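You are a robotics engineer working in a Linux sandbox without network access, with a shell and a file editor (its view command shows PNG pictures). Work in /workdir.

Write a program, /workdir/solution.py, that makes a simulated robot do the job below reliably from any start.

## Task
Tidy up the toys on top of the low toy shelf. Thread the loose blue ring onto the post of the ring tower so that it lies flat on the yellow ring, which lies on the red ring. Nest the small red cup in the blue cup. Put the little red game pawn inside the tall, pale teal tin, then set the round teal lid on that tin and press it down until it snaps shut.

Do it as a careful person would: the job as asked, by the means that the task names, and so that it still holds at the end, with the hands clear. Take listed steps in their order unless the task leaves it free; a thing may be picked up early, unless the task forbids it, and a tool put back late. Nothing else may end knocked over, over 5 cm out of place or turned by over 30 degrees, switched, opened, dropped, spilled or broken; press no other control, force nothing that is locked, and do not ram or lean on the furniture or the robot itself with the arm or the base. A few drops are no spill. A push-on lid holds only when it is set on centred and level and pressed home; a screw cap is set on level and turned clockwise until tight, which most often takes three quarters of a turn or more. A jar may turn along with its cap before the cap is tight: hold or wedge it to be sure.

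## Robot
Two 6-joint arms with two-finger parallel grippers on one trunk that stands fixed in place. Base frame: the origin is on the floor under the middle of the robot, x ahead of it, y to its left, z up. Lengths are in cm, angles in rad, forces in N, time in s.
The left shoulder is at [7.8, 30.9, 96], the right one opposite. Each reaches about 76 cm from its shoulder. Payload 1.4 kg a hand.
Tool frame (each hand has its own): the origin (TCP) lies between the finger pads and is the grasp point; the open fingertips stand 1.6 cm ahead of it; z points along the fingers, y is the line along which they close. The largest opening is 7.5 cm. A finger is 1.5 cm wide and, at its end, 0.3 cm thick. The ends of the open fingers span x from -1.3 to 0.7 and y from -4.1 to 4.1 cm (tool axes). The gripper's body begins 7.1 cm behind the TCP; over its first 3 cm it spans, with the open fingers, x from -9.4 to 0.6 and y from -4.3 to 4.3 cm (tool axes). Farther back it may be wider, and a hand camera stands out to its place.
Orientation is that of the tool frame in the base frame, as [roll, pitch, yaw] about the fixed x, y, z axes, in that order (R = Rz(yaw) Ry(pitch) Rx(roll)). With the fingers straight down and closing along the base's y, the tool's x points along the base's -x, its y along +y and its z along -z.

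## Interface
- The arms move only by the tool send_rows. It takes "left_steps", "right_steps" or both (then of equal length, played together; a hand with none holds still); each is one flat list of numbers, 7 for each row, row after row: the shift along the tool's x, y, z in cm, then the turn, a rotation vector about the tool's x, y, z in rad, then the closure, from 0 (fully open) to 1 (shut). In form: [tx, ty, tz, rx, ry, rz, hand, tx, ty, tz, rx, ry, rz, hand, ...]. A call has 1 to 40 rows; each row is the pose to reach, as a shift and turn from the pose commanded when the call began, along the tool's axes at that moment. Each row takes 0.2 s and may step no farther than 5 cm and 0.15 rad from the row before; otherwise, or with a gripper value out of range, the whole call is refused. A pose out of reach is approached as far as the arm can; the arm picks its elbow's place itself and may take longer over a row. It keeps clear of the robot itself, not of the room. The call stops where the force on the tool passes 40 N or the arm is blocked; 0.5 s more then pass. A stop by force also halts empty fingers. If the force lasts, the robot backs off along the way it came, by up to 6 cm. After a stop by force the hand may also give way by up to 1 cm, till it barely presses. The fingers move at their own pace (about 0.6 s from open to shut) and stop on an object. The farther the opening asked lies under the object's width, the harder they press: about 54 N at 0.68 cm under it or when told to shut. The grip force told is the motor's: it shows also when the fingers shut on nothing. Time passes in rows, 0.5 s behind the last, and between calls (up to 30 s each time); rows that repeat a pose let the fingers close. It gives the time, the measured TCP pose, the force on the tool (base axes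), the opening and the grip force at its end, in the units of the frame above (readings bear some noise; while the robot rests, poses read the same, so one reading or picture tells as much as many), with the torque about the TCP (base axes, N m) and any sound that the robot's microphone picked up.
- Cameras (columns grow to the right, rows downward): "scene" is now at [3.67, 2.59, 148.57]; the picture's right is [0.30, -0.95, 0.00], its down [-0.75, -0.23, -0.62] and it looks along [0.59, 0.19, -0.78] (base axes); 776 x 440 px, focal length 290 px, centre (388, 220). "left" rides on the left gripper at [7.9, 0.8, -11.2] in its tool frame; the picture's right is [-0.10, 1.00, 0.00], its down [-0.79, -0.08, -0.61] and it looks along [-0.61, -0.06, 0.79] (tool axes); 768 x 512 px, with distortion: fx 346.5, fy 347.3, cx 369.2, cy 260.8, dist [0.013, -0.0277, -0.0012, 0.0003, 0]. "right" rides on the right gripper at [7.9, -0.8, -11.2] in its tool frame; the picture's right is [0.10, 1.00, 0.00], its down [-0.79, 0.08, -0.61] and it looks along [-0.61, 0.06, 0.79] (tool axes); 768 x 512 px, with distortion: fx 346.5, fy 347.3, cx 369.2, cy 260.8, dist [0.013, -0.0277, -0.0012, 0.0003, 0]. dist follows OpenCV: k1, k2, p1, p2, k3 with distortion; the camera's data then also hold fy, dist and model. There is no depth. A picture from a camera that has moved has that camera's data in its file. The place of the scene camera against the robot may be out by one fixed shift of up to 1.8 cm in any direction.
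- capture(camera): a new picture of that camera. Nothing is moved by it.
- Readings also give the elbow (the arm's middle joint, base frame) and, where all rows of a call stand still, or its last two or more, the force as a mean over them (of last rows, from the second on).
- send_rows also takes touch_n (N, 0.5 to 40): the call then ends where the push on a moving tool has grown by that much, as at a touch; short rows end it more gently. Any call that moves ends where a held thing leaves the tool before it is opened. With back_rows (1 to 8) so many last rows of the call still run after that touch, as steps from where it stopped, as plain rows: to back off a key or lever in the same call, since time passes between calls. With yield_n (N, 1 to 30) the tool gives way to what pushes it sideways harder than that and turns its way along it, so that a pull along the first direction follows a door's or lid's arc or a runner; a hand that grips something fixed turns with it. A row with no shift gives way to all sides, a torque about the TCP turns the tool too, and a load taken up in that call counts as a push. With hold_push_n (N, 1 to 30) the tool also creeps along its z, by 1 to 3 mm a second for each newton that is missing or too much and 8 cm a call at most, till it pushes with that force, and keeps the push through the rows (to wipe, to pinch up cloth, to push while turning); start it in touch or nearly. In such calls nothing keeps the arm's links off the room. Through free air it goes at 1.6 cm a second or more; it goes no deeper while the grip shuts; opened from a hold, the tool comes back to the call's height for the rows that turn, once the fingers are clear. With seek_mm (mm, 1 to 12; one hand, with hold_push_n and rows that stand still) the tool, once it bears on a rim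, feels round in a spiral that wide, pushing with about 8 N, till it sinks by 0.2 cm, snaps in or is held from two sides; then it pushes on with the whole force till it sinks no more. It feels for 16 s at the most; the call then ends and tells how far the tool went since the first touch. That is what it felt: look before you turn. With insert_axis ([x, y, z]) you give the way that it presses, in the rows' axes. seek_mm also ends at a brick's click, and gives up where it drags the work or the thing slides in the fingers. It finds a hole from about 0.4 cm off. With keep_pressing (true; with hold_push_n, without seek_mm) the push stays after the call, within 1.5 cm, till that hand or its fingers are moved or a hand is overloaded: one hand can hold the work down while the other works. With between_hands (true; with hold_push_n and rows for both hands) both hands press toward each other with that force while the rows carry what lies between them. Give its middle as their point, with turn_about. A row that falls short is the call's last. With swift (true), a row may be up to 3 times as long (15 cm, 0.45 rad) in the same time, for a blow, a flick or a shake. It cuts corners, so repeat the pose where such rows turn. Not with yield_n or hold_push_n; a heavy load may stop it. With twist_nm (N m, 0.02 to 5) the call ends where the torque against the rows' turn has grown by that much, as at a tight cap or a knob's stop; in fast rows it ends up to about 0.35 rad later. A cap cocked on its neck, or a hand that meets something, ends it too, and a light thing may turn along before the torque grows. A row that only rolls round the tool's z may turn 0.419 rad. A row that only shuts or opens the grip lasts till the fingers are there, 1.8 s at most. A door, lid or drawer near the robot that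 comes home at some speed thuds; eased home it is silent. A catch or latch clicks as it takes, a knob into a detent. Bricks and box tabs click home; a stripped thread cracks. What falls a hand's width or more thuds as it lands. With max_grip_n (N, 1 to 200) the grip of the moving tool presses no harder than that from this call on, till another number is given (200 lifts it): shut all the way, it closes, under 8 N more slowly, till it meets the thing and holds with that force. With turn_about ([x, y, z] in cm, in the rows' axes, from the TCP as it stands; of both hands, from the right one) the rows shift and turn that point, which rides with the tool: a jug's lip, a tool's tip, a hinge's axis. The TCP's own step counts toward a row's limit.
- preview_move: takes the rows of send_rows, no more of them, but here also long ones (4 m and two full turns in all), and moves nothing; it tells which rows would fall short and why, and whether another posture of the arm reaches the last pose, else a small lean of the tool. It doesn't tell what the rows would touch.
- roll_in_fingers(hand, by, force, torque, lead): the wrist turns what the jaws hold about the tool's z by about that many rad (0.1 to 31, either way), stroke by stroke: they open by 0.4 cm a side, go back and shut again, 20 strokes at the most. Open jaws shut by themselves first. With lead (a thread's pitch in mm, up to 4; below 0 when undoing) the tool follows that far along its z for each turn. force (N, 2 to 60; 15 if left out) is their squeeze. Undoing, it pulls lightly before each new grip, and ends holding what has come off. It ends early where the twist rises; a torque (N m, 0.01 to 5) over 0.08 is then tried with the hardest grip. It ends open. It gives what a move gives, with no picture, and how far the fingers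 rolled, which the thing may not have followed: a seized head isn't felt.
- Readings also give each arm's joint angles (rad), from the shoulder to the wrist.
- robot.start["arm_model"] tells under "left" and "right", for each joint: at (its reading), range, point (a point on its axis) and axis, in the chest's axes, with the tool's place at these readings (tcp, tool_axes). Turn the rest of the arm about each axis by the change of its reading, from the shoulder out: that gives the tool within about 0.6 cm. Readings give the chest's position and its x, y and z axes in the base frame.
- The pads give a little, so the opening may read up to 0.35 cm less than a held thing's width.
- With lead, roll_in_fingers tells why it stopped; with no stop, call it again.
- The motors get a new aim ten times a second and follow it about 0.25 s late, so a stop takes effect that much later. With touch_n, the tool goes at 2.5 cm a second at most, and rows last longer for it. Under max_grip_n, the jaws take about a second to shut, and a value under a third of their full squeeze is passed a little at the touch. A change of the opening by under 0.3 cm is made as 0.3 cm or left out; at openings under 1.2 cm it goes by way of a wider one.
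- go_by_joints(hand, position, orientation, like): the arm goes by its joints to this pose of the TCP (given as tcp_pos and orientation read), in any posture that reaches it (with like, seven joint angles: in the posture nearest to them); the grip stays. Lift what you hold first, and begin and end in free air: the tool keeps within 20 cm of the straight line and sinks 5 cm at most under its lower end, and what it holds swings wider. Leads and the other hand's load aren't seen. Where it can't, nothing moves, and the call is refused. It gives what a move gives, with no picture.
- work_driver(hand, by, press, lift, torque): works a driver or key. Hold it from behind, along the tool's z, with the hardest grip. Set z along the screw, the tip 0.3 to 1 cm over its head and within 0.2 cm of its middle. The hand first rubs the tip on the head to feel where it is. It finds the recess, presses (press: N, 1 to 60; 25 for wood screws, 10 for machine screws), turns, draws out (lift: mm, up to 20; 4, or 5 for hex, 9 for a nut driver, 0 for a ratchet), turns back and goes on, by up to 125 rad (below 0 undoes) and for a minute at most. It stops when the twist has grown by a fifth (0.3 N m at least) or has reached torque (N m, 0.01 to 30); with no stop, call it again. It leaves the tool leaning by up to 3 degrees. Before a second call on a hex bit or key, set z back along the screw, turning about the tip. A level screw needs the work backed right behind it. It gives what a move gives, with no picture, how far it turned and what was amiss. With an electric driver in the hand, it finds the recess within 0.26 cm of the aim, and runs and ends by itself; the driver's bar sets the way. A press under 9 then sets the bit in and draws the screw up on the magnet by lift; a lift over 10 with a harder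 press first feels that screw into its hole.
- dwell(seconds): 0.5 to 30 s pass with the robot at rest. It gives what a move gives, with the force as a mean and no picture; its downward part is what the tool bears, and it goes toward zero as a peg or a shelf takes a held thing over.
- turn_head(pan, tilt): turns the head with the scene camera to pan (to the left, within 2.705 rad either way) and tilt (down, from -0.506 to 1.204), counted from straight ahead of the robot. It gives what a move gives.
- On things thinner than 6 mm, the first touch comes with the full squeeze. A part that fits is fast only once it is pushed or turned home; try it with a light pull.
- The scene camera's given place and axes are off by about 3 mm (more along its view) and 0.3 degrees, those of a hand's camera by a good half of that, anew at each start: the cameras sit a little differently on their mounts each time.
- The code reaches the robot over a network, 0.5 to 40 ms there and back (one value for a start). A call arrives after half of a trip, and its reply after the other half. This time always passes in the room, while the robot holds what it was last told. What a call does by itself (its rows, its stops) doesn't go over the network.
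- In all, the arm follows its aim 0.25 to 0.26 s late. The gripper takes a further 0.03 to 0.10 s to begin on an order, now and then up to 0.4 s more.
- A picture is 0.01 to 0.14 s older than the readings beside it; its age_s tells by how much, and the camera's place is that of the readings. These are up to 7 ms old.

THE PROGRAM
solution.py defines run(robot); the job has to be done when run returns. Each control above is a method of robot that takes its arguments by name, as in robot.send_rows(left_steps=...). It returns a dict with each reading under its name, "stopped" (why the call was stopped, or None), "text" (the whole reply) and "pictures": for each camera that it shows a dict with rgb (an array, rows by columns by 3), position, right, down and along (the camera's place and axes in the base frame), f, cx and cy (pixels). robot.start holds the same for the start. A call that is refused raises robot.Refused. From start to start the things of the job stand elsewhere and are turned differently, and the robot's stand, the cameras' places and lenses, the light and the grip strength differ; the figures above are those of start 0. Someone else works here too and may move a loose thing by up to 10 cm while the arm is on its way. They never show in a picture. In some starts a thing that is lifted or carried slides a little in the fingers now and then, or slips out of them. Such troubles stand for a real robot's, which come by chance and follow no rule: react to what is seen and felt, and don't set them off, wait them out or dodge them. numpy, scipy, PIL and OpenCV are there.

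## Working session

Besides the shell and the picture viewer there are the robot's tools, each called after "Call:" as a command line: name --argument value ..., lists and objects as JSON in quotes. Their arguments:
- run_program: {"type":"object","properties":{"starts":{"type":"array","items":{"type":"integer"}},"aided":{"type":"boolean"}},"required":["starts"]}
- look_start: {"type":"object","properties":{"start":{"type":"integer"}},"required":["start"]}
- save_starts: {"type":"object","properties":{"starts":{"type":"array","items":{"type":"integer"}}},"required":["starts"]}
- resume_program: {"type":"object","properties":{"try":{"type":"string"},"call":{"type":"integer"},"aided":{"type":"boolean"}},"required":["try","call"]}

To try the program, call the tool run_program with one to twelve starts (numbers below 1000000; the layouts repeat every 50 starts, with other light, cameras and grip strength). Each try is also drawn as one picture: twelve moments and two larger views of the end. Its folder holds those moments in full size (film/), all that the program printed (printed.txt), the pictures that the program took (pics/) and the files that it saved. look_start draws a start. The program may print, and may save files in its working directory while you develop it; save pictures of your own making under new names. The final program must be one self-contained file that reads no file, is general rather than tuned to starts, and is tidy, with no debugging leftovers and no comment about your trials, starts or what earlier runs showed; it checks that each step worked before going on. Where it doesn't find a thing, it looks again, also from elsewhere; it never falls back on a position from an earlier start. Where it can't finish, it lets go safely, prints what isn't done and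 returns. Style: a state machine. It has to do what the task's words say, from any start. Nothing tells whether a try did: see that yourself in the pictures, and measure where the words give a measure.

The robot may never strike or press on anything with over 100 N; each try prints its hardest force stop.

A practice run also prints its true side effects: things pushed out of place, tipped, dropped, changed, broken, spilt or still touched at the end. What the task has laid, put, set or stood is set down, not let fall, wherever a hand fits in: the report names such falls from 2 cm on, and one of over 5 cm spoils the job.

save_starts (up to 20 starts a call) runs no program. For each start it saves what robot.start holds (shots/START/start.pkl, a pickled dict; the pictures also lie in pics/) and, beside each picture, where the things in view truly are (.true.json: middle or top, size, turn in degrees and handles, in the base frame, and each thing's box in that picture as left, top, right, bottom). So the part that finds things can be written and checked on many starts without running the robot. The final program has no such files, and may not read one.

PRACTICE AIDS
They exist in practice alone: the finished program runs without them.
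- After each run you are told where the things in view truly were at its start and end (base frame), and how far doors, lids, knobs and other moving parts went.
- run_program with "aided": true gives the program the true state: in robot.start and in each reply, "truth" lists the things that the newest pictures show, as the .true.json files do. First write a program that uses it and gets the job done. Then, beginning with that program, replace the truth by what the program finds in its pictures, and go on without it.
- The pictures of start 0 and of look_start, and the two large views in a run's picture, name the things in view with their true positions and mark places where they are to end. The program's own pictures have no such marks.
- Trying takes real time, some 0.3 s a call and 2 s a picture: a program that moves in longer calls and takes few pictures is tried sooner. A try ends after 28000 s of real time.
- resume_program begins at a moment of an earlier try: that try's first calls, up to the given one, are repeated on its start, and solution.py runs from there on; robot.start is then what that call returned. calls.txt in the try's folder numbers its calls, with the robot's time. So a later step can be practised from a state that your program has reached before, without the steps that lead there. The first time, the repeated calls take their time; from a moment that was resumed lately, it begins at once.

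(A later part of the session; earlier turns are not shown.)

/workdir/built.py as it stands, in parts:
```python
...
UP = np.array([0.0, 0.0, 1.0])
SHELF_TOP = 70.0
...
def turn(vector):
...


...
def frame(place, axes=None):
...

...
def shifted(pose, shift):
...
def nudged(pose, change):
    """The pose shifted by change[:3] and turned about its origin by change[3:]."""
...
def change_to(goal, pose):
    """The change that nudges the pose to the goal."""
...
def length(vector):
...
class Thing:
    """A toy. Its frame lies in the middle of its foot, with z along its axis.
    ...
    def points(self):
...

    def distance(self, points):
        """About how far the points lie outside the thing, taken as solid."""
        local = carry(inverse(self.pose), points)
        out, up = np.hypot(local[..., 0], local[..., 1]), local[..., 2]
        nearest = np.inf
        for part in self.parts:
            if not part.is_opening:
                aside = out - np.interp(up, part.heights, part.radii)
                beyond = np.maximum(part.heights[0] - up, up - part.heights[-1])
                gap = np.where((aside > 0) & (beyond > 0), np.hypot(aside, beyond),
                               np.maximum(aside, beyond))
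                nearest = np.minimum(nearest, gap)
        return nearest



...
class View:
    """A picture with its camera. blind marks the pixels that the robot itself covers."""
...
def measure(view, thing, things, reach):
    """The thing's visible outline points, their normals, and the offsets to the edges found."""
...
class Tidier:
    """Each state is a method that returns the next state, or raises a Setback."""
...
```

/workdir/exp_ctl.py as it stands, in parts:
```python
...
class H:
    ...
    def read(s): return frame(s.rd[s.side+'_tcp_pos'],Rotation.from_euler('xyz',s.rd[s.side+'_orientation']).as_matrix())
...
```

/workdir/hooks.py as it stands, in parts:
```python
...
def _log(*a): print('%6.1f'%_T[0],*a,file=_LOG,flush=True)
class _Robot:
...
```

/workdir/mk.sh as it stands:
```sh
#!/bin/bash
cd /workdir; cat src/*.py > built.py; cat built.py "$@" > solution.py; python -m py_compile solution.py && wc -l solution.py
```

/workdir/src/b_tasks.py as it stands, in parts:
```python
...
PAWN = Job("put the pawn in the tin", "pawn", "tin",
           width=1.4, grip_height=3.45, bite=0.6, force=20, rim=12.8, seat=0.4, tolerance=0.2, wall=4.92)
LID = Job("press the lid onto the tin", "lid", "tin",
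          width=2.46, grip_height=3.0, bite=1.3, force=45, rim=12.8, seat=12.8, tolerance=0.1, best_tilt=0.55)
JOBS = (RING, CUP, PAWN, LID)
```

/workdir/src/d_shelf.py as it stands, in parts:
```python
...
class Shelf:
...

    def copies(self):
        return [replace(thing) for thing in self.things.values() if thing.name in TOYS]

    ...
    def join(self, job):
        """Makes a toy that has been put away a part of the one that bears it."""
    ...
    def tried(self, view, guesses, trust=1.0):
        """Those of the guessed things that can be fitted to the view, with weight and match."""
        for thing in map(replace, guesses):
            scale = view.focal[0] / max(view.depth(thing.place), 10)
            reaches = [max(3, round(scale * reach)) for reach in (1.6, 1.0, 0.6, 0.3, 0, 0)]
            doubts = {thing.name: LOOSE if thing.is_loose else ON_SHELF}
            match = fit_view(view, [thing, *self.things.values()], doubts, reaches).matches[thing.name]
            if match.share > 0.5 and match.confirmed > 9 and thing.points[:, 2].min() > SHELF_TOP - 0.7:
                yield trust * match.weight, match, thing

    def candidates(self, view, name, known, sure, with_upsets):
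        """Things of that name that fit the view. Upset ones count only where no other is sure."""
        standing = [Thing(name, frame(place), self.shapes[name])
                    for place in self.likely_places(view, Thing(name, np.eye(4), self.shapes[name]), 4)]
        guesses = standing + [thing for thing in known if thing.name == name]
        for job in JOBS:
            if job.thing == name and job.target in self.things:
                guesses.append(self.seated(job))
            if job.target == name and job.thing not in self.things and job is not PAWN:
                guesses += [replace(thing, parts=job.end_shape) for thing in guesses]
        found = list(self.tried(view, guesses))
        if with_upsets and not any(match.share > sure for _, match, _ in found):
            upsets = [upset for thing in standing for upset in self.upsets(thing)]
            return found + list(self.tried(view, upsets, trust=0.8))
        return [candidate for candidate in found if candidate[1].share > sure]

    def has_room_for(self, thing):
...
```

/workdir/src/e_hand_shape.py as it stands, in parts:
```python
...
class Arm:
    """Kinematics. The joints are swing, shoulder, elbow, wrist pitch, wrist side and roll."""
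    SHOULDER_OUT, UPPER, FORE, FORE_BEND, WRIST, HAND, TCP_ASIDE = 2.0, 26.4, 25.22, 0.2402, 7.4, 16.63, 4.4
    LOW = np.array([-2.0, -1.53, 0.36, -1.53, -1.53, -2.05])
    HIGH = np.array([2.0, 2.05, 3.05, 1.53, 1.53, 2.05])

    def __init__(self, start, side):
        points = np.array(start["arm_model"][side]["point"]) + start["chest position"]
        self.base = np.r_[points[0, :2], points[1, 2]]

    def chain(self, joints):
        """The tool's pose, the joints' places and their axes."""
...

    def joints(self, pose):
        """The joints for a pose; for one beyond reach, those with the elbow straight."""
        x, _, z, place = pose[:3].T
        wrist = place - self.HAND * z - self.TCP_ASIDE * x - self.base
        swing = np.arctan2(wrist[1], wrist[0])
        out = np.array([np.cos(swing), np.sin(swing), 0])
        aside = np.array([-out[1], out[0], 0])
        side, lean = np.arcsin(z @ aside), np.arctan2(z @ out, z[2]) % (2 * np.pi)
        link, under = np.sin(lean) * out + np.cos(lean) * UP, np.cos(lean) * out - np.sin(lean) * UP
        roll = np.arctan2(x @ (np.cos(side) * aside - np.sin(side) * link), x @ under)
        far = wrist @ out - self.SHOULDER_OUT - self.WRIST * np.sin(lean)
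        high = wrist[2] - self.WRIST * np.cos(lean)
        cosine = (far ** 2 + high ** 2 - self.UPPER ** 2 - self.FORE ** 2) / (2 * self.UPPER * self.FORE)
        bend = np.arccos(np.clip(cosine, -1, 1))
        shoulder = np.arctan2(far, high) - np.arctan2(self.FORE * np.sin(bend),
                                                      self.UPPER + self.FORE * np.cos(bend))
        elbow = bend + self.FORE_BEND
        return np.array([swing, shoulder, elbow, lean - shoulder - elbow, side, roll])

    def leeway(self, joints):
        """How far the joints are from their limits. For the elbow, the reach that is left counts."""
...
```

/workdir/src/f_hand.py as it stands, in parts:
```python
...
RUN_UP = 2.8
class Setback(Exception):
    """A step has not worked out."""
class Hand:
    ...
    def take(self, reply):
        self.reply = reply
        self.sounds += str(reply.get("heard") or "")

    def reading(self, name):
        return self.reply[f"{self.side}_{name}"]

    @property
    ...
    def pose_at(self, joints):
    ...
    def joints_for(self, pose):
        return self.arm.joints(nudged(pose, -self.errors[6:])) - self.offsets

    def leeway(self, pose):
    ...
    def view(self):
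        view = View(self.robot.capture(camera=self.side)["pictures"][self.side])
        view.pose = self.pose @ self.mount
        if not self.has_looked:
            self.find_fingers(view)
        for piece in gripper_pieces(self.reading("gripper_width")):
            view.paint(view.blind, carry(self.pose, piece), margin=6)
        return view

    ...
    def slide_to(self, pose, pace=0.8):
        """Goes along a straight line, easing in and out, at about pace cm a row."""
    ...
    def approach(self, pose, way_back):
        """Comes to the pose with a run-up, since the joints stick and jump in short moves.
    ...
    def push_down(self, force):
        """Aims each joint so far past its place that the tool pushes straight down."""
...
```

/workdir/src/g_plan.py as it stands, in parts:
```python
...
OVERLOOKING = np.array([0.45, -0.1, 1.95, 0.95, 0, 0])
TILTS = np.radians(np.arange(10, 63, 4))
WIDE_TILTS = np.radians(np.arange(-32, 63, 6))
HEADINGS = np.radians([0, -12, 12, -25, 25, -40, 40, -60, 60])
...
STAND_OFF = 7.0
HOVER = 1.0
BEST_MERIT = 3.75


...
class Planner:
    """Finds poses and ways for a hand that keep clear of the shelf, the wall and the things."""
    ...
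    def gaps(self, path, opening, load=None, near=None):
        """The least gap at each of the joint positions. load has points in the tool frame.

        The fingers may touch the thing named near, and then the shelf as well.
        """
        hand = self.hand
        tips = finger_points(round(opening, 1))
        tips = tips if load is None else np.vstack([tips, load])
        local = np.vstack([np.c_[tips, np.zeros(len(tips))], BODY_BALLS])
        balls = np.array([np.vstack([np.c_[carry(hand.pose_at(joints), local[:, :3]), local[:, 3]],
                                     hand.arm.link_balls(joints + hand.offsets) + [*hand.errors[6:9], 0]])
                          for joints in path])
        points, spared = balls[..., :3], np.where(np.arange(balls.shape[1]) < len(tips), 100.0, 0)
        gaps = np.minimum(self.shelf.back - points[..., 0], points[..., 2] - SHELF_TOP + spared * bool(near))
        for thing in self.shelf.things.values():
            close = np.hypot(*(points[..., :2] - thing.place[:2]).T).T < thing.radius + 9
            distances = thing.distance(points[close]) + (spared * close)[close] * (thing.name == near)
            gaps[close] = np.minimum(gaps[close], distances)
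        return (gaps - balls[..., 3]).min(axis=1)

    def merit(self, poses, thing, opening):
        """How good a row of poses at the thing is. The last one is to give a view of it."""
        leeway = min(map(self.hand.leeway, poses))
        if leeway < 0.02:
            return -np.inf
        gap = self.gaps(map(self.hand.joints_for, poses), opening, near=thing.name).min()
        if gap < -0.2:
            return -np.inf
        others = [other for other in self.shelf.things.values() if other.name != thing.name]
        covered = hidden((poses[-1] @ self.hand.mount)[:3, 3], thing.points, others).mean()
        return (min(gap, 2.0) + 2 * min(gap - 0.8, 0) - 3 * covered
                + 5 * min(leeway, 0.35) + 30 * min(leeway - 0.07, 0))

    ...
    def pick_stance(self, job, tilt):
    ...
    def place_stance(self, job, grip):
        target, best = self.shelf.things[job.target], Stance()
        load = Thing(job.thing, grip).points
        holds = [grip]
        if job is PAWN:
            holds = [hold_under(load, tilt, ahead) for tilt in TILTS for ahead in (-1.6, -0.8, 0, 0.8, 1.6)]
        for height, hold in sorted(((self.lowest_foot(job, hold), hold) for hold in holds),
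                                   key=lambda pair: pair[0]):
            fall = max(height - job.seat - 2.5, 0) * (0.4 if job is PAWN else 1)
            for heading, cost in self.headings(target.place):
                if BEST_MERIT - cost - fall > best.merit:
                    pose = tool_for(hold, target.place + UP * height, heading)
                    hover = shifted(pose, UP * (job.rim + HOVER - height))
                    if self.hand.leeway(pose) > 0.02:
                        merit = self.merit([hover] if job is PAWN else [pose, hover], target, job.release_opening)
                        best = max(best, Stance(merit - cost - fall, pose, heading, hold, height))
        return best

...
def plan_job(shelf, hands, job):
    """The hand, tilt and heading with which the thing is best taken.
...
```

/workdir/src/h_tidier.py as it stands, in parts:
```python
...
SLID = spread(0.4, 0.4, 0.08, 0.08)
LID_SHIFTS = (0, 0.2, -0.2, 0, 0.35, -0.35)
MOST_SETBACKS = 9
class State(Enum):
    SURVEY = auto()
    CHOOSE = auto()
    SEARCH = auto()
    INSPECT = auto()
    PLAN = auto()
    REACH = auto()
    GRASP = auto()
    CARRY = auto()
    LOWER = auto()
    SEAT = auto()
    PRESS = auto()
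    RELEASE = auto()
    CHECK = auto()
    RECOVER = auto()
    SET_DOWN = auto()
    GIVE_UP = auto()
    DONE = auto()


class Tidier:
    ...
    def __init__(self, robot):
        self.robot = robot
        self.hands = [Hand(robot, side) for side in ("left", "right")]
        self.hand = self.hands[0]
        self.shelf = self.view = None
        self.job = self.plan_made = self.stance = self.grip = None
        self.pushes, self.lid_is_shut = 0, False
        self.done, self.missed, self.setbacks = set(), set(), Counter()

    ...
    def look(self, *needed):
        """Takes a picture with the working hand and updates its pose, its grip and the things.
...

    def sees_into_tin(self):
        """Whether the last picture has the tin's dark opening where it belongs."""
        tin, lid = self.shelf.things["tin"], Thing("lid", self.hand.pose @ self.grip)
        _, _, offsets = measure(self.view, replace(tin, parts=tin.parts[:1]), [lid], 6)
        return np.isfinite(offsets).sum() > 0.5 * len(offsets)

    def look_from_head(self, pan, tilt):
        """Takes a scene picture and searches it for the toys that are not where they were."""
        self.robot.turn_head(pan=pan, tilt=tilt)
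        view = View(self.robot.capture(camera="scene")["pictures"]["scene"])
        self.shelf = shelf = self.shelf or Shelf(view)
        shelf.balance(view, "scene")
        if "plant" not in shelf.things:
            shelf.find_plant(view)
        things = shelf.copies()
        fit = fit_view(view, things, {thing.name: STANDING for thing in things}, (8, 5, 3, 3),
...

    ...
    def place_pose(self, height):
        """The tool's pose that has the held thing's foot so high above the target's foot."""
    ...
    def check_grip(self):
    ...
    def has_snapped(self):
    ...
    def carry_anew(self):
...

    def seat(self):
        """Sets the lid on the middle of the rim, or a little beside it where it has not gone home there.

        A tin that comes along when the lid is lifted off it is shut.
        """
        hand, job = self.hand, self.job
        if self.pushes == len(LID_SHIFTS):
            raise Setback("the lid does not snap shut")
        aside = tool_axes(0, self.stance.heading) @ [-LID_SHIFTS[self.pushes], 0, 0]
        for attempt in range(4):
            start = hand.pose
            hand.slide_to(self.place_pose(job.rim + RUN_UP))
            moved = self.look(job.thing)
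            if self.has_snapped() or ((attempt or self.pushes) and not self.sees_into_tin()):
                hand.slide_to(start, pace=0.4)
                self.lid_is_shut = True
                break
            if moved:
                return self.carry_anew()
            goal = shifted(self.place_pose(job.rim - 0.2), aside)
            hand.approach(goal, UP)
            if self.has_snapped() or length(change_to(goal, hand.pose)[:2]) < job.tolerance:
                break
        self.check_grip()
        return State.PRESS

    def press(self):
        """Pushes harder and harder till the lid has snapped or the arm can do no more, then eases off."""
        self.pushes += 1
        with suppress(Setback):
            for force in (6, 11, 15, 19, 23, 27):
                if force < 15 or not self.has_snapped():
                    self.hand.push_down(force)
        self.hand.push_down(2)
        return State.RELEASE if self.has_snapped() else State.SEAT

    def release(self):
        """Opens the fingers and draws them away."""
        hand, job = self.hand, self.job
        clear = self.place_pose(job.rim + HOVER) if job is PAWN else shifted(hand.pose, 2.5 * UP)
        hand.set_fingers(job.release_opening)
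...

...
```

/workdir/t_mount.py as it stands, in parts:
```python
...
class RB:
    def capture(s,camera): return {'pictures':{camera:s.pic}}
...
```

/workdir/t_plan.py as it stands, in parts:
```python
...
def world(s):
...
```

```bash
cd /workdir; cat > sub.py <<'EOF'
def sub(f,a,b):
    f='/workdir/src/'+f; s=open(f).read(); assert s.count(a)==1,(f,a,s.count(a)); open(f,'w').write(s.replace(a,b))
def between(f,a,b,new):
    f='/workdir/src/'+f; s=open(f).read(); assert s.count(a)==1,(f,a,s.count(a)); i=s.index(a); j=s.index(b,i); open(f,'w').write(s[:i]+new+s[j:])
EOF
python - <<'EOF'
from sub import *
sub('e_hand_shape.py','-1.53, 0.36, -1.53','-1.53, 0.47, -1.53')
sub('e_hand_shape.py','''    def joints(self, pose):
        """The joints for a pose; for one beyond reach, those with the elbow straight."""''','''    def joints(self, pose, least_elbow=FORE_BEND):
        """The joints for a pose; for one beyond reach, those that stretch toward it."""''')
sub('e_hand_shape.py','''        bend = np.arccos(np.clip(cosine, -1, 1))
''','''        bend = max(np.arccos(np.clip(cosine, -1, 1)), least_elbow - self.FORE_BEND)
''')
sub('f_hand.py','''        return self.arm.joints(nudged(pose, -self.errors[6:])) - self.offsets
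''','''        least_elbow = Arm.LOW[2] + max(self.offsets[2], 0)
        return self.arm.joints(nudged(pose, -self.errors[6:]), least_elbow) - self.offsets
''')
sub('f_hand.py','''        view = View(self.robot.capture(camera=self.side)["pictures"][self.side])
''','''        reply = self.robot.capture(camera=self.side)
        self.listen(reply)
        view = View(reply["pictures"][self.side])
''')
sub('f_hand.py','''        self.reply = reply
        self.sounds += str(reply.get("heard") or "")
''','''        self.reply = reply
        self.listen(reply)

    def listen(self, reply):
        self.sounds += str(reply.get("heard") or "")
''')
# planner
sub('g_plan.py','TILTS = np.radians(np.arange(10, 63, 4))\nWIDE','TILTS = np.radians(np.arange(10, 71, 4))\nWIDE')
sub('g_plan.py','''        gaps = np.minimum(self.shelf.back - points[..., 0], points[..., 2] - SHELF_TOP + spared * bool(near))
''','''        gaps = np.minimum(self.shelf.back - points[..., 0], self.shelf.distance(points) + spared * bool(near))
''')
sub('d_shelf.py','''    def copies(self):''','''    def distance(self, points):
        """How far the points lie above the shelf or in front of it, at the least."""
        return np.maximum(points[..., 2] - SHELF_TOP, self.front - 1 - points[..., 0])

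    def copies(self):''')
sub('g_plan.py','''        return (min(gap, 2.0) + 2 * min(gap - 0.8, 0) - 3 * covered
                + 5 * min(leeway, 0.35) + 30 * min(leeway - 0.07, 0))''','''        return (min(gap, 2.0) + 3 * min(gap - 0.8, 0) - 3 * covered
                + 5 * min(leeway, 0.35) + 15 * min(leeway - 0.17, 0))''')
sub('g_plan.py','''                    if self.hand.leeway(pose) > 0.02:
                        merit = self.merit([hover] if job is PAWN else [pose, hover], target, job.release_opening)
''','''                    beyond = shifted(hover, turn(heading * UP) @ [SPARE_REACH, 0, RUN_UP])
                    if self.hand.leeway(pose) > 0.02:
                        poses = [beyond, hover] if job is PAWN else [beyond, pose, hover]
                        merit = self.merit(poses, target, job.release_opening)
''')
sub('g_plan.py','HOVER = 1.0\n','HOVER = 1.0\nSPARE_REACH = 0.7\n')
# search
sub('d_shelf.py','''        for thing in map(replace, guesses):
            scale''','''        for guess in guesses:
            thing = replace(guess)
            scale''')
sub('d_shelf.py','''            if match.share > 0.5 and match.confirmed > 9 and thing.points[:, 2].min() > SHELF_TOP - 0.7:
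''','''            sunk = guess.points[:, 2].min() - thing.points[:, 2].min()
            if match.share > 0.5 and match.confirmed > 9 and sunk < 0.7:
''')
sub('d_shelf.py','''        return [candidate for candidate in found if candidate[1].share > sure]
''','''        return [(weight, match, thing) for weight, match, thing in found if match.share > sure
                or any(old.name == name and length(old.middle - thing.middle) < 0.5 for old in known)]
''')
# lid
between('h_tidier.py','    def sees_into_tin(self):','    def look_from_head','''    def sees_into_tin(self):
        """Whether a new picture has the tin's dark opening where it belongs."""
        tin, lid = self.shelf.things["tin"], Thing("lid", self.hand.pose @ self.grip)
        _, _, offsets = measure(self.hand.view(), replace(tin, parts=tin.parts[:1]), [lid], 12)
        return np.isfinite(offsets).sum() > 0.4 * len(offsets)

''')
between('h_tidier.py','    def seat(self):','    def release(self):','''    def seat(self):
        """Sets the lid on the middle of the rim, or a little beside it where it has not gone home there."""
        hand, job = self.hand, self.job
        for _ in range(3):
            if hand.leeway(self.place_pose(job.rim + RUN_UP)) < 0.02:
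                return self.carry_anew()
            hand.slide_to(self.place_pose(job.rim + RUN_UP))
            if self.look(job.thing, job.target):
                return self.carry_anew()
            if length(change_to(self.place_pose(job.rim + RUN_UP), hand.pose) * [1, 1, 0, 20, 20, 0]) < 0.6:
                break
        shift = LID_SHIFTS[int(self.pushes)]
        goal = shifted(self.place_pose(job.rim - 0.2), turn(self.stance.heading * UP) @ [shift, 0, 0])
        hand.approach(goal, UP)
        hand.trim[2] = 0
        self.is_in_line = length(change_to(goal, hand.pose)[:2]) < job.tolerance
        self.check_grip()
        return State.PRESS

    def press(self):
        """Pushes harder and harder till the lid has snapped, then eases off. One set askew is spared."""
        self.pushes += 1 if self.is_in_line else 0.5
        for force in (6, 11, 15, 19, 24) if self.is_in_line else (6, 11, 15):
            if force < 15 or not self.has_snapped():
                with suppress(Setback):
                    self.hand.push_down(force)
                self.check_grip()
        self.hand.push_down(2)
        return State.RELEASE if self.has_snapped() else State.LIFT_OFF

    def lift_off(self):
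        """Lifts a lid that has not snapped. If the tin comes along, it is shut after all."""
        hand, start = self.hand, self.hand.pose
        hand.slide_to(self.place_pose(self.job.rim + RUN_UP), pace=0.5)
        self.check_grip()
        if self.has_snapped() or not self.sees_into_tin():
            self.lid_is_shut = True
            hand.slide_to(start, pace=0.4)
            return State.PRESS
        if self.pushes >= len(LID_SHIFTS):
            raise Setback("the lid does not snap shut")
        return State.SEAT

''')
sub('h_tidier.py','LID_SHIFTS = (0, 0.2, -0.2, 0, 0.35, -0.35)','LID_SHIFTS = (0, 0, 0.15, -0.15, 0, 0.3, -0.3)')
sub('h_tidier.py','    PRESS = auto()\n','    PRESS = auto()\n    LIFT_OFF = auto()\n')
sub('h_tidier.py','''        self.pushes, self.lid_is_shut = 0, False
        self.done''','''        self.pushes, self.is_in_line, self.lid_is_shut = 0, False, False
        self.done''')
sub('h_tidier.py','self.pushes == len(LID_SHIFTS):\n            return State.SET_DOWN','self.pushes >= len(LID_SHIFTS):\n            return State.SET_DOWN')
sub('b_tasks.py','seat=12.8, tolerance=0.1,','seat=12.8, tolerance=0.13,')
EOF
sed -i 's/or x.startswith(.PRESS -> State.SEAT.)/or x.startswith("LIFT_OFF")/' summ.py
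cat > t_lid.py <<'EOF'
from t_plan import *
for s in (0,9,10,14,19,23,25,35,39):
    sh,hands=world(s); tin=sh.things['tin']
    for n in ('ring','red cup','pawn'): sh.things.pop(n,None)
    sh.things['lid']=Thing('lid',frame(tin.place+[-2.5,-14.5,0]))
    o=[]
    for off in (0,-0.095,0.095):
        h=hands[1]; h.errors[:]=0; q=np.array([0.2,0.9,1.0,0.4,0,0]); p0=h.pose_at(q); h.errors[3]=off; h.errors[6:9]=p0[:3,3]-h.pose_at(q)[:3,3]
        p=plan_job(sh,[h],LID); pl=Planner(sh,h); pk=pl.pick_stance(LID,p.tilt); st=pl.place_stance(LID,pk.hold)
        g=pl.gaps([h.joints_for(pk.pose)],LID.opening,near='lid')[0]
        o.append('t%.0f m%.1f g%.1f '%(np.degrees(p.tilt),p.merit,g)+('e%.2f'%h.joints_for(st.pose)[2] if st.pose is not None else 'REGRIP'))
    print(s,' | '.join(o))
EOF
./mk.sh hooks.py; python t_lid.py; grep -n "self.view\b" src/*.py
```

```text
1772 solution.py
0 t50 m6.2 g1.8 e1.02 | t54 m4.1 g0.8 e0.96 | t50 m7.0 g1.8 e1.21
9 t50 m6.7 g1.8 e1.14 | t54 m5.2 g0.8 e1.09 | t50 m7.1 g1.8 e1.31
10 t54 m5.0 g0.8 e1.03 | t54 m2.0 g0.8 e0.80 | t50 m6.5 g1.8 e1.09
14 t50 m6.4 g1.8 e1.08 | t54 m4.9 g0.8 e1.03 | t50 m7.1 g1.8 e1.26
19 t54 m3.1 g0.8 e0.87 | t46 m-2.4 g2.9 REGRIP | t50 m5.3 g1.8 e0.94
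23 t54 m4.2 g0.8 e0.96 | t46 m-2.4 g2.9 REGRIP | t50 m6.2 g1.8 e1.03
25 t50 m5.7 g1.8 e0.98 | t54 m3.6 g0.8 e0.93 | t50 m6.9 g1.8 e1.18
35 t50 m5.4 g1.8 e0.96 | t54 m3.3 g0.8 e0.90 | t50 m6.8 g1.8 e1.16
39 t54 m5.0 g0.8 e1.04 | t54 m2.3 g0.8 e0.82 | t50 m6.5 g1.8 e1.10
src/h_tidier.py:41:        self.shelf = self.view = None
src/h_tidier.py:66:        view = self.view = hand.view()
src/h_tidier.py:301:            shelf.search(self.view, self.missing(), sure=0.8)
src/h_tidier.py:423:            self.shelf.search(self.view, [job.thing], sure=0.8)
```

```bash
cd /workdir; cat > drop.py <<'EOF'

# ---- development: lets things fall on the way
import random
_DROPS={'ring':1,'red cup':1,'pawn':1,'lid':1}; _ARM={}
_carry=Tidier.carry
def _carry2(s):
    if _DROPS.get(s.job.thing,0)>0:
        _DROPS[s.job.thing]-=1; _ARM.update(n=random.choice((0,1,1)),f=random.uniform(0.3,0.8),w=s.job.width,thing=s.job.thing)
    try: return _carry(s)
    finally: _ARM.clear()
Tidier.carry=_carry2
_call0=_Robot.__getattr__
def _getattr(s,n):
    f=_call0(s,n)
    def call(**k):
        if n=='send_rows' and _ARM:
            if _ARM['n']==0:
                key=[x for x in k if x.endswith('_steps')][0]; r=np.array(k[key]).reshape(-1,7)
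                r[int(len(r)*_ARM['f']):,6]=max(1-(_ARM['w']+0.9)/7.5,0); k[key]=r.ravel().tolist(); th=_ARM['thing']; _ARM.clear()
                rep=f(**k); s._r.dwell(seconds=3); _TRUTH.pop(th,None); _call0(s,'capture')(camera='scene'); _log('   ! DROPPED',th,_TRUTH.get(th)); return rep
            _ARM['n']-=1
        return f(**k)
    return call
_Robot.__getattr__=_getattr
EOF
./mk.sh hooks.py drop.py
```

```text
1796 solution.py
```

Call:
run_program --starts '[1,2,4,6,7,11]' --aided true

```text
start 1: the program ran to its end; ended at 529 s after 308 calls; force stops 0; side effects: tea caddy lid was dropped, not set down; tower ring was dropped, not set down; picture: runs/024_start1/film.png
truly, at the start (base frame, cm): tower ring middle [41.6, 8.7, 70.9], turned 64.0 degrees; tower ring middle [56.7, 17.0, 74.3], turned 180.0 degrees; stacking cup middle [62.2, 1.4, 72.0], turned 92.0 degrees; stacking cup top [41.7, -5.9, 70.5], turned -99.0 degrees; game pawn middle [45.1, -13.4, 72.1], turned 121.0 degrees; tea caddy middle [63.7, -9.6, 76.4], turned -76.0 degrees; stacking cup middle [41.7, -5.9, 72.1], turned -99.0 degrees; leafy plant middle [50.3, 49.8, 85.2], turned 180.0 degrees; tea caddy lid middle [59.7, -27.0, 71.7], turned 180.0 degrees
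truly, at the end (base frame, cm): tower ring middle [56.5, 17.1, 76.1], turned 40.0 degrees; tower ring middle [56.7, 17.0, 74.3], turned 180.0 degrees; stacking cup middle [42.2, -6.5, 73.2], turned -128.0 degrees; stacking cup top [42.2, -6.5, 70.5], turned -99.0 degrees; game pawn middle [58.7, -20.0, 71.0], turned -108.0 degrees; tea caddy middle [63.8, -9.6, 76.4], turned -76.0 degrees; leafy plant middle [50.3, 49.8, 85.2], turned 180.0 degrees
CARRY: the fingers do not hold the ring (opening 7.28 cm)
CARRY: the left arm was stopped: stopped in row 5 (left hand): the held thing left the tool; the commanded pose is now the measured one
LOWER: the tin does not show where it should be
LOWER: the lid does not show where it should be
CARRY: the fingers do not hold the pawn (opening 2.29 cm)
CARRY: the fingers do not hold the lid (opening 3.42 cm)
Done: thread the blue ring onto the post
Done: nest the red cup in the blue cup
Done: put the pawn in the tin
Done: press the lid onto the tin

start 2: the program ran to its end; ended at 275 s after 175 calls; force stops 0; side effects: tower ring was dropped, not set down; stacking cup n1 was dropped, not set down; picture: runs/024_start2/film.png
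truly, at the start (base frame, cm): tower ring middle [42.4, 4.7, 70.9], turned -94.0 degrees; tower ring middle [57.7, 22.0, 74.3], turned 180.0 degrees; stacking cup middle [61.8, 4.5, 72.0], turned -172.0 degrees; stacking cup top [46.2, -5.9, 70.5], turned 160.0 degrees; game pawn middle [41.0, -18.0, 72.1], turned -143.0 degrees; tea caddy middle [59.0, -5.8, 76.4], turned 172.0 degrees; leafy plant middle [50.3, 54.8, 85.2], turned 180.0 degrees; stacking cup middle [46.2, -5.9, 72.1], turned 160.0 degrees
truly, at the end (base frame, cm): tower ring middle [57.6, 21.9, 76.1], turned -64.0 degrees; tower ring middle [57.7, 22.0, 74.3], turned 180.0 degrees; stacking cup middle [46.1, -6.2, 73.3], turned 162.0 degrees; stacking cup top [46.1, -6.2, 70.5], turned 160.0 degrees; game pawn middle [57.9, -15.6, 71.0], turned -137.0 degrees; tea caddy middle [59.0, -5.8, 76.4], turned 172.0 degrees; leafy plant middle [50.3, 54.8, 85.2], turned 180.0 degrees
CARRY: the fingers do not hold the ring (opening 7.28 cm)
CARRY: the fingers do not hold the red cup (opening 5.96 cm)
CARRY: the fingers do not hold the pawn (opening 2.28 cm)
PLAN: no hand can get at the pawn
PLAN: no hand can get at the pawn
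PLAN: no hand can get at the pawn
PLAN: no hand can get at the pawn
PLAN: no hand can get at the pawn
PLAN: no hand can get at the pawn
PLAN: no hand can get at the pawn
PLAN: no hand can get at the pawn
Done: thread the blue ring onto the post
Done: nest the red cup in the blue cup
NOT done: put the pawn in the tin
NOT done: press the lid onto the tin

start 4: the program ran to its end; ended at 262 s after 170 calls; force stops 0; side effects: none; picture: runs/024_start4/film.png
truly, at the start (base frame, cm): tower ring middle [41.2, 20.3, 70.9], turned -114.0 degrees; tower ring middle [53.0, 19.0, 74.3], turned -180.0 degrees; stacking cup middle [47.3, 3.2, 72.0], turned 9.0 degrees; stacking cup top [57.1, 1.7, 70.5], turned -96.0 degrees; game pawn middle [41.9, -6.8, 72.1], turned -91.0 degrees; tea caddy middle [59.2, -9.1, 76.4], turned -84.0 degrees; tower ring middle [53.0, 19.0, 72.5], turned -180.0 degrees; ring tower middle [53.0, 19.0, 76.0], turned -180.0 degrees; stacking cup middle [57.1, 1.7, 72.1], turned -96.0 degrees
truly, at the end (base frame, cm): tower ring middle [52.9, 19.0, 76.1], turned -111.0 degrees; tower ring middle [53.0, 19.0, 74.3], turned -180.0 degrees; stacking cup middle [57.2, 1.9, 72.9], turned -16.0 degrees; stacking cup top [57.2, 1.9, 70.5], turned -95.0 degrees; game pawn middle [55.7, -2.7, 71.0], turned -4.0 degrees; tea caddy middle [59.2, -9.1, 76.4], turned -84.0 degrees; leafy plant middle [50.3, 54.8, 85.2], turned 180.0 degrees
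CARRY: the fingers do not hold the ring (opening 7.26 cm)
CARRY: the fingers do not hold the red cup (opening 5.98 cm)
CARRY: the fingers do not hold the pawn (opening 2.3 cm)
PLAN: no hand can get at the pawn
PLAN: no hand can get at the pawn
PLAN: no hand can get at the pawn
PLAN: no hand can get at the pawn
PLAN: no hand can get at the pawn
PLAN: no hand can get at the pawn
PLAN: no hand can get at the pawn
PLAN: no hand can get at the pawn
Done: thread the blue ring onto the post
Done: nest the red cup in the blue cup
NOT done: put the pawn in the tin
NOT done: press the lid onto the tin

start 6: the program ran to its end; ended at 458 s after 280 calls; force stops 0; side effects: stacking cup n1 was dropped, not set down; tower ring was dropped, not set down; picture: runs/024_start6/film.png
truly, at the start (base frame, cm): tower ring middle [44.3, 11.3, 70.9], turned 116.0 degrees; tower ring middle [56.5, 22.0, 74.3], turned 180.0 degrees; stacking cup middle [63.2, 7.8, 72.0], turned 154.0 degrees; stacking cup top [43.1, -4.3, 70.5], turned -88.0 degrees; game pawn middle [53.1, -13.1, 72.1], turned -134.0 degrees; tea caddy middle [62.7, -3.6, 76.4], turned -158.0 degrees; stacking cup middle [43.1, -4.3, 72.1], turned -88.0 degrees; tower ring middle [56.5, 22.0, 72.5], turned 180.0 degrees; ring tower middle [56.5, 22.0, 76.0], turned 180.0 degrees
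truly, at the end (base frame, cm): tower ring middle [56.2, 22.2, 76.1], turned 84.0 degrees; tower ring middle [56.7, 22.1, 74.3], turned -180.0 degrees; stacking cup middle [43.2, -4.3, 73.3], turned 135.0 degrees; stacking cup top [43.2, -4.2, 70.5], turned -88.0 degrees; game pawn middle [64.9, -3.0, 72.5], turned -171.0 degrees; tea caddy middle [62.5, -3.6, 76.4], turned -158.0 degrees; leafy plant middle [50.3, 54.8, 85.2], turned 180.0 degrees
CARRY: the fingers do not hold the ring (opening 7.28 cm)
LOWER: the ring does not go down
CARRY: the fingers do not hold the red cup (opening 5.95 cm)
CARRY: the fingers do not hold the pawn (opening 2.31 cm)
CARRY: the fingers do not hold the lid (opening 3.43 cm)
Done: thread the blue ring onto the post
Done: nest the red cup in the blue cup
Done: put the pawn in the tin
Done: press the lid onto the tin

start 7: the program ran to its end; ended at 384 s after 235 calls; force stops 0; side effects: none; picture: runs/024_start7/film.png
truly, at the start (base frame, cm): tower ring middle [46.0, 2.9, 70.9], turned -35.0 degrees; tower ring middle [54.4, 17.0, 74.3], turned 180.0 degrees; stacking cup middle [62.9, 0.2, 72.0], turned 82.0 degrees; stacking cup top [43.2, -7.4, 70.5], turned -46.0 degrees; game pawn middle [44.8, -28.3, 72.1], turned -164.0 degrees; tea caddy middle [60.8, -11.7, 76.4], turned -105.0 degrees; leafy plant middle [50.3, 49.8, 85.2], turned 180.0 degrees; stacking cup middle [43.2, -7.4, 72.1], turned -46.0 degrees; tea caddy lid middle [57.4, -27.0, 71.7], turned 180.0 degrees
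truly, at the end (base frame, cm): tower ring middle [54.3, 17.0, 76.1], turned -27.0 degrees; tower ring middle [54.4, 17.0, 74.3], turned 180.0 degrees; stacking cup middle [43.2, -7.4, 73.3], turned 68.0 degrees; stacking cup top [43.2, -7.4, 70.5], turned -46.0 degrees; game pawn middle [60.3, -10.2, 71.4], turned 77.0 degrees; tea caddy middle [61.1, -11.6, 76.4], turned -105.0 degrees; leafy plant middle [50.3, 49.8, 85.2], turned 180.0 degrees
CARRY: the fingers do not hold the ring (opening 7.29 cm)
CARRY: the fingers do not hold the red cup (opening 5.97 cm)
CARRY: the fingers do not hold the pawn (opening 2.3 cm)
CARRY: the fingers do not hold the lid (opening 3.39 cm)
Done: thread the blue ring onto the post
Done: nest the red cup in the blue cup
Done: put the pawn in the tin
Done: press the lid onto the tin

start 11: the program ran to its end; ended at 402 s after 223 calls; force stops 0; side effects: game pawn n1 on the floor; stacking cup n1 was dropped, not set down; game pawn n1 was dropped, not set down; picture: runs/024_start11/film.png
truly, at the start (base frame, cm): tower ring middle [53.8, 7.6, 70.9], turned 70.0 degrees; tower ring middle [53.0, 19.2, 74.3], turned 180.0 degrees; stacking cup middle [65.0, 6.5, 72.0], turned 142.0 degrees; stacking cup top [43.7, -6.4, 70.5], turned 156.0 degrees; game pawn middle [40.6, -25.5, 72.1], turned -156.0 degrees; tea caddy middle [59.9, -9.2, 76.4], turned 148.0 degrees; stacking cup middle [43.7, -6.4, 72.1], turned 156.0 degrees; leafy plant middle [50.3, 54.8, 85.2], turned 180.0 degrees; tea caddy lid middle [56.0, -24.8, 71.7], turned 180.0 degrees
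truly, at the end (base frame, cm): tower ring middle [52.9, 19.3, 76.1], turned 89.0 degrees; tower ring middle [53.0, 19.2, 74.3], turned 180.0 degrees; stacking cup middle [40.4, -8.4, 72.9], turned 108.0 degrees; stacking cup top [40.4, -8.3, 70.5], turned -174.0 degrees; game pawn middle [38.0, -25.2, 1.0], turned -74.0 degrees; tea caddy middle [59.9, -9.2, 76.4], turned 148.0 degrees; leafy plant middle [50.3, 54.8, 85.2], turned 180.0 degrees
CARRY: the fingers do not hold the ring (opening 7.33 cm)
CARRY: the fingers do not hold the red cup (opening 5.97 cm)
CARRY: the fingers do not hold the pawn (opening 2.3 cm)
SEARCH: not to be found: pawn
SEARCH: not to be found: pawn
SEARCH: not to be found: pawn
Done: thread the blue ring onto the post
Done: nest the red cup in the blue cup
NOT done: put the pawn in the tin
NOT done: press the lid onto the tin
```

```bash
cd /workdir; for s in 1 2 4 6 7 11; do echo == $s; grep -A400 "DROPPED" runs/024_start$s/log.txt | grep "DROPPED\|head\|plan \|END\|SET_DOWN\|INSPECT\|CHECK" | awk '!s[substr($0,8,60)]++' | sed 's/plant\[[^]]*\]//' | cut -c1-190 | head -32; done
```

```text
== 1
  57.0    ! DROPPED ring [48.7 12.1 70.   0. ]
  57.0   stance merit 3.7 head -15 height 5.2
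  72.9   head  tower[57.8, 16.3] tin[64.7, -10.2] pawn[46.1, -14.0] lid[60.6, -27.6] blue cup[42.7, -6.6] red cup[63.1, 0.7] ring[49.8, 11.6]
  72.9   plan ring left tilt 34 head 17 merit 7.1
 110.7 RELEASE -> State.CHECK
 110.7 CHECK -> State.SURVEY
 119.7   head  tower[57.8, 16.4] tin[64.7, -10.1] pawn[46.1, -14.0] lid[60.8, -27.6] blue cup[42.7, -6.5] red cup[63.2, 0.7]
 119.7   plan red cup left tilt 54 head -27 merit 6.9
 130.5   plan red cup left tilt 30 head -31 merit 7.4
 149.7    ! DROPPED red cup [47.4 -0.7 68.6 84. ]
 154.0   stance merit 3.8 head -45 height 1.9
 168.3   head  tower[57.7, 16.2] tin[64.7, -10.2] pawn[46.2, -14.0] lid[60.7, -27.5] blue cup[42.8, -6.7] red cup[48.2, -1.5]
 168.3   plan red cup right tilt 22 head 34 merit 7.5
 180.5   plan red cup right tilt 22 head 14 merit -5.9
 197.3 CARRY -> State.SET_DOWN
 211.7 SET_DOWN -> State.SURVEY
 221.1   head  tower[57.7, 16.5] tin[64.6, -10.3] pawn[46.0, -14.0] lid[60.6, -27.6] blue cup[42.6, -6.5] red cup[46.2, 2.6]
 221.1   plan red cup right tilt 22 head 39 merit 7.5
 236.6   plan red cup left tilt -8 head -141 merit 3.9
 278.1   stance merit 3.5 head -6 height 0.9
 307.9   stance merit 3.5 head -5 height 0.9
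 322.4 RECOVER -> State.SET_DOWN
 345.7   head  tower[57.6, 16.3] tin[64.6, -10.6] pawn[45.9, -14.1] lid[60.9, -27.7] blue cup[43.2, -7.2] red cup[46.2, 6.2]
 345.7   plan red cup left tilt 22 head -31 merit 7.5
 372.6   stance merit 3.8 head -45 height 1.6
 394.3   head  tower[57.6, 16.4] tin[64.5, -10.4] pawn[46.0, -14.1] lid[60.6, -27.7] blue cup[43.1, -7.3]
 394.3   plan pawn right tilt 22 head 22 merit 5.8
 423.6    ! DROPPED pawn [ 55.4 -22.1  68.9 101. ]
 423.6   stance merit 2.1 head 6 height 6.8
 438.2   head  tower[57.7, 16.3] tin[64.7, -10.4] lid[60.6, -27.7] blue cup[43.1, -7.3] pawn[64.7, -10.4]L0.4
 438.2 CHOOSE -> State.INSPECT
 444.6 INSPECT -> State.CHECK
== 2
  62.4    ! DROPPED ring [47.7  3.2 70.   0. ]
  62.4   stance merit 3.6 head -9 height 5.2
  76.2   head  tin[60.2, -6.1] tower[58.9, 21.7] pawn[42.2, -18.6] lid[61.8, -22.4] blue cup[47.4, -6.2] red cup[62.9, 4.2] ring[48.8, 2.9]
  76.2   plan ring left tilt 34 head -44 merit 7.3
 117.6 RELEASE -> State.CHECK
 117.6 CHECK -> State.SURVEY
 126.3   head  tin[59.9, -6.1] tower[58.9, 21.8] pawn[42.2, -18.3] lid[61.9, -22.5] blue cup[47.4, -6.2] red cup[62.9, 4.4]
 126.3   plan red cup left tilt 50 head -49 merit 6.1
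 148.3    ! DROPPED red cup [57.3  9.3 70.   0. ]
 148.3   stance merit 3.8 head -41 height 0.9
 163.5   head  tin[60.3, -6.1] tower[58.9, 21.8] pawn[42.1, -18.2] lid[61.9, -22.5] blue cup[47.3, -6.0] red cup[58.3, 9.2]
 163.5   plan red cup left tilt 34 head -22 merit 7.4
 191.5   stance merit 3.8 head -41 height 1.8
 210.6   head  tin[60.2, -6.1] tower[58.8, 21.7] pawn[42.2, -18.3] lid[61.9, -22.4] blue cup[47.2, -6.5]
 210.6   plan pawn right tilt 30 head 18 merit 6.1
 237.9    ! DROPPED pawn [ 57.9 -15.6  68.8 101. ]
 237.9   stance merit 2.5 head 24 height 5.7
 252.6   head  tin[60.2, -6.1] tower[59.0, 21.9] lid[61.8, -22.4] blue cup[47.2, -6.7] pawn[57.3, -14.8]T101
 274.7 END ring at [57.6 21.9 75.2  0. ] | red cup at [46.1 -6.2 71.1  3. ] | pawn 9.9 z-1.2 t101 | lid unseen
== 4
  54.8    ! DROPPED ring [41.  20.3 70.   0. ]
  54.8   stance merit 3.6 head -13 height 5.2
  66.2   head  tin[60.1, -8.5] tower[53.6, 19.4] pawn[42.6, -6.4] blue cup[57.8, 2.1] lid[56.9, -24.4] red cup[47.9, 3.6] ring[41.6, 21.0]
  66.2   plan ring left tilt 34 head -14 merit 7.3
  87.7   stance merit 3.6 head -12 height 5.2
 100.4 RELEASE -> State.CHECK
 100.4 CHECK -> State.SURVEY
 108.9   head  tin[60.0, -8.6] tower[53.6, 19.5] pawn[42.6, -6.4] blue cup[57.8, 2.2] lid[56.9, -24.5] red cup[47.9, 3.7]
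 108.9   plan red cup left tilt 42 head -32 merit 7.1
 132.1    ! DROPPED red cup [51.1  4.3 70.   0. ]
 132.1   stance merit 3.7 head -40 height 1.7
 145.5   head  tin[59.9, -8.7] tower[53.4, 19.3] pawn[42.7, -6.4] blue cup[57.7, 2.1] lid[56.8, -24.6] red cup[51.9, 4.7]
 145.5   plan red cup left tilt 42 head -29 merit 6.5
 193.5   head  tin[60.1, -8.7] tower[53.5, 19.4] pawn[42.7, -6.4] blue cup[57.8, 2.1] lid[56.9, -24.6]
 193.5   plan pawn right tilt 22 head 33 merit 6.3
 225.3    ! DROPPED pawn [ 55.7  -2.7  69.2 101. ]
 225.3   stance merit 2.5 head 22 height 5.9
 239.7   head  tin[60.1, -8.6] tower[53.6, 19.5] blue cup[57.8, 2.1] lid[57.0, -24.6] pawn[58.4, -2.9]T101
 261.4 END ring at [52.9 19.  75.2  0. ] | red cup at [57.2  1.9 70.9  0. ] | pawn 7.3 z-0.8 t101 | lid unseen
== 6
  63.0    ! DROPPED ring [51.4 17.5 69.8 38. ]
  63.0   stance merit 3.7 head -8 height 5.2
  78.7   head  tin[63.6, -3.4] tower[57.2, 22.4] pawn[54.0, -12.8] blue cup[43.9, -4.0] lid[60.5, -21.8] red cup[64.0, 8.2]
  91.6   plan ring left tilt 42 head 45 merit 6.6
  95.9   plan ring left tilt 50 head 26 merit 6.6
 121.9   stance merit 0.2 head -33 height 5.2
 134.7 RECOVER -> State.SET_DOWN
 147.1 SET_DOWN -> State.SURVEY
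 155.6   head  tin[63.5, -3.3] tower[57.2, 22.5] pawn[54.0, -12.8] blue cup[43.8, -4.0] lid[60.5, -21.8] red cup[63.9, 8.2] ring[46.8, 9.0]
 155.6   plan ring left tilt 34 head -27 merit 7.3
 191.5 RELEASE -> State.CHECK
 191.5 CHECK -> State.SURVEY
 200.0   head  tin[63.4, -3.2] tower[57.2, 22.5] pawn[54.0, -12.9] blue cup[43.9, -4.1] lid[60.5, -21.8] red cup[63.8, 8.2]
 200.0   plan red cup left tilt 50 head -33 merit 6.4
 225.7    ! DROPPED red cup [54.1  7.2 70.   0. ]
 225.7   stance merit 3.8 head -42 height 1.5
 240.8   head  tin[63.7, -3.2] tower[57.1, 22.5] pawn[54.2, -12.8] blue cup[44.0, -4.1] lid[60.7, -21.8] red cup[54.9, 7.6]
 240.8   plan red cup left tilt 26 head -25 merit 7.5
 267.3   stance merit 3.8 head -42 height 1.8
 289.4   head  tin[63.6, -3.2] tower[57.0, 22.7] pawn[54.1, -12.9] blue cup[44.0, -4.0] lid[60.6, -21.9]
 289.4   plan pawn right tilt 26 head 20 merit 5.7
 316.9    ! DROPPED pawn [ 55.5 -10.9  70.    0. ]
 316.9   stance merit 2.1 head 25 height 7.1
 332.1   head  tin[63.5, -3.3] tower[57.2, 22.5] blue cup[44.1, -3.9] lid[60.5, -21.8] pawn[56.2, -10.6]
 332.1   plan pawn right tilt 34 head 33 merit 5.6
 380.4   head  tin[63.4, -3.4] tower[57.2, 22.6] blue cup[44.1, -3.8] lid[60.5, -21.7]
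 380.4   plan lid right tilt 50 head 9 merit 7.1
 399.4    ! DROPPED lid [ 58.5 -22.4  70.    0. ]
 399.4   stance merit 3.8 head 25 height 12.8
 412.0   head  tin[63.4, -3.5] tower[57.2, 22.6] blue cup[44.1, -3.8] lid[59.4, -22.3]
 412.0   plan lid right tilt 50 head 8 merit 7.1
 436.2   stance merit 3.7 head 25 height 12.8
== 7
  57.3    ! DROPPED ring [ 46.2   5.6  70.  180. ]
  57.3   stance merit 3.6 head -14 height 5.2
  73.0   head  tin[61.7, -11.1] pawn[45.8, -27.6] tower[55.1, 17.7] blue cup[44.0, -6.8] lid[58.5, -26.3] red cup[63.7, 0.9] ring[46.9, 6.4]
  73.0   plan ring left tilt 34 head -30 merit 7.3
  97.1   stance merit 3.7 head -14 height 5.2
 114.1 RELEASE -> State.CHECK
 114.1 CHECK -> State.SURVEY
 122.9   head  tin[61.7, -10.9] pawn[45.8, -27.7] tower[55.1, 17.6] blue cup[44.0, -6.8] lid[58.4, -26.3] red cup[63.6, 0.9]
 122.9   plan red cup left tilt 54 head -27 merit 6.4
 145.9    ! DROPPED red cup [56.6  3.9 70.   0. ]
 145.9   stance merit 3.8 head -44 height 1.9
 161.7   head  tin[61.7, -11.1] pawn[45.7, -27.7] tower[55.1, 17.8] blue cup[43.9, -6.8] lid[58.4, -26.4] red cup[57.4, 4.6]
 161.7   plan red cup left tilt 30 head -26 merit 7.4
 190.0   stance merit 3.8 head -44 height 1.7
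 212.9   head  tin[61.7, -11.2] pawn[45.8, -27.8] tower[55.0, 17.6] blue cup[44.0, -7.0] lid[58.3, -26.5]
 212.9   plan pawn right tilt 26 head 3 merit 6.1
 239.8    ! DROPPED pawn [ 50.4 -14.9  68.8 101. ]
 239.8   stance merit 2.5 head 19 height 6.0
 254.4   head  tin[61.6, -11.1] tower[54.9, 17.5] blue cup[44.1, -6.7] lid[58.4, -26.4] pawn[51.7, -14.0]
 254.4   plan pawn right tilt 34 head 19 merit 6.0
 262.7   plan pawn right tilt 28 head 9 merit 4.9
 283.4   stance merit 1.4 head 19 height 8.8
 302.9   head  tin[61.7, -11.1] tower[55.0, 17.7] blue cup[44.2, -6.7] lid[58.4, -26.5]
 302.9   plan lid right tilt 42 head 4 merit 7.4
 325.1    ! DROPPED lid [ 57.4 -22.8  70.    0. ]
 325.1   stance merit 3.8 head 19 height 12.8
 339.6   head  tin[61.6, -11.1] tower[55.0, 17.7] blue cup[44.2, -6.7] lid[58.4, -22.2]
 339.6   plan lid right tilt 46 head 33 merit 7.1
 384.0 END ring at [ 54.3  17.   75.2 180. ] | red cup at [43.2 -7.4 71.3  0. ] | pawn 1.6 z-0.7 t101 | lid unseen
== 11
  64.5    ! DROPPED ring [47.3  5.  70.   0. ]
  64.5   stance merit 3.6 head -13 height 5.2
  77.6   head  tin[60.7, -9.3] tower[53.7, 19.2] pawn[41.6, -25.2] lid[57.1, -24.8] blue cup[44.6, -6.2] red cup[65.8, 6.5] ring[48.2, 5.2]
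  77.6   plan ring left tilt 34 head -30 merit 7.3
 101.3   stance merit 3.7 head -13 height 5.2
 118.2 RELEASE -> State.CHECK
 118.2 CHECK -> State.SURVEY
 126.8   head  tin[60.8, -9.0] tower[53.8, 19.4] pawn[41.5, -25.4] lid[57.0, -24.7] blue cup[44.6, -6.2] red cup[65.8, 6.7]
 126.8   plan red cup left tilt 50 head -9 merit 6.9
 154.1    ! DROPPED red cup [47.2 -2.3 70.   0. ]
 154.1   stance merit 3.8 head -43 height 1.7
 169.6   head  tin[61.0, -9.1] tower[53.9, 19.5] pawn[41.5, -25.5] lid[57.0, -24.7] blue cup[41.2, -8.1] red cup[48.1, -2.1]
 169.6   plan red cup right tilt 30 head 34 merit 7.4
 195.0   stance merit 3.8 head 32 height 1.7
 212.7   head  tin[60.8, -9.0] tower[53.9, 19.3] pawn[41.5, -25.5] lid[57.0, -24.6] blue cup[41.2, -8.2]
 212.7   plan pawn right tilt 22 head 7 merit 6.3
 238.5    ! DROPPED pawn [ 38.  -25.2  -1.2 101. ]
 238.5   stance merit 2.6 head 21 height 5.9
 249.6   head  tin[60.7, -9.2] tower[53.8, 19.1] lid[56.9, -24.7] blue cup[41.3, -8.3]
 298.5   head  tin[60.8, -9.1] tower[53.8, 19.5] lid[56.9, -24.8] blue cup[41.3, -8.3]
 347.5   head  tin[60.8, -9.1] tower[53.9, 19.4] lid[56.9, -24.8] blue cup[41.3, -8.3]
 396.5   head  tin[60.8, -9.2] tower[54.0, 19.4] lid[56.9, -24.8] blue cup[41.3, -8.3]
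 400.9 END ring at [52.9 19.3 75.2  0. ] | red cup at [40.4 -8.4 70.9  0. ] | pawn unseen | lid unseen
```

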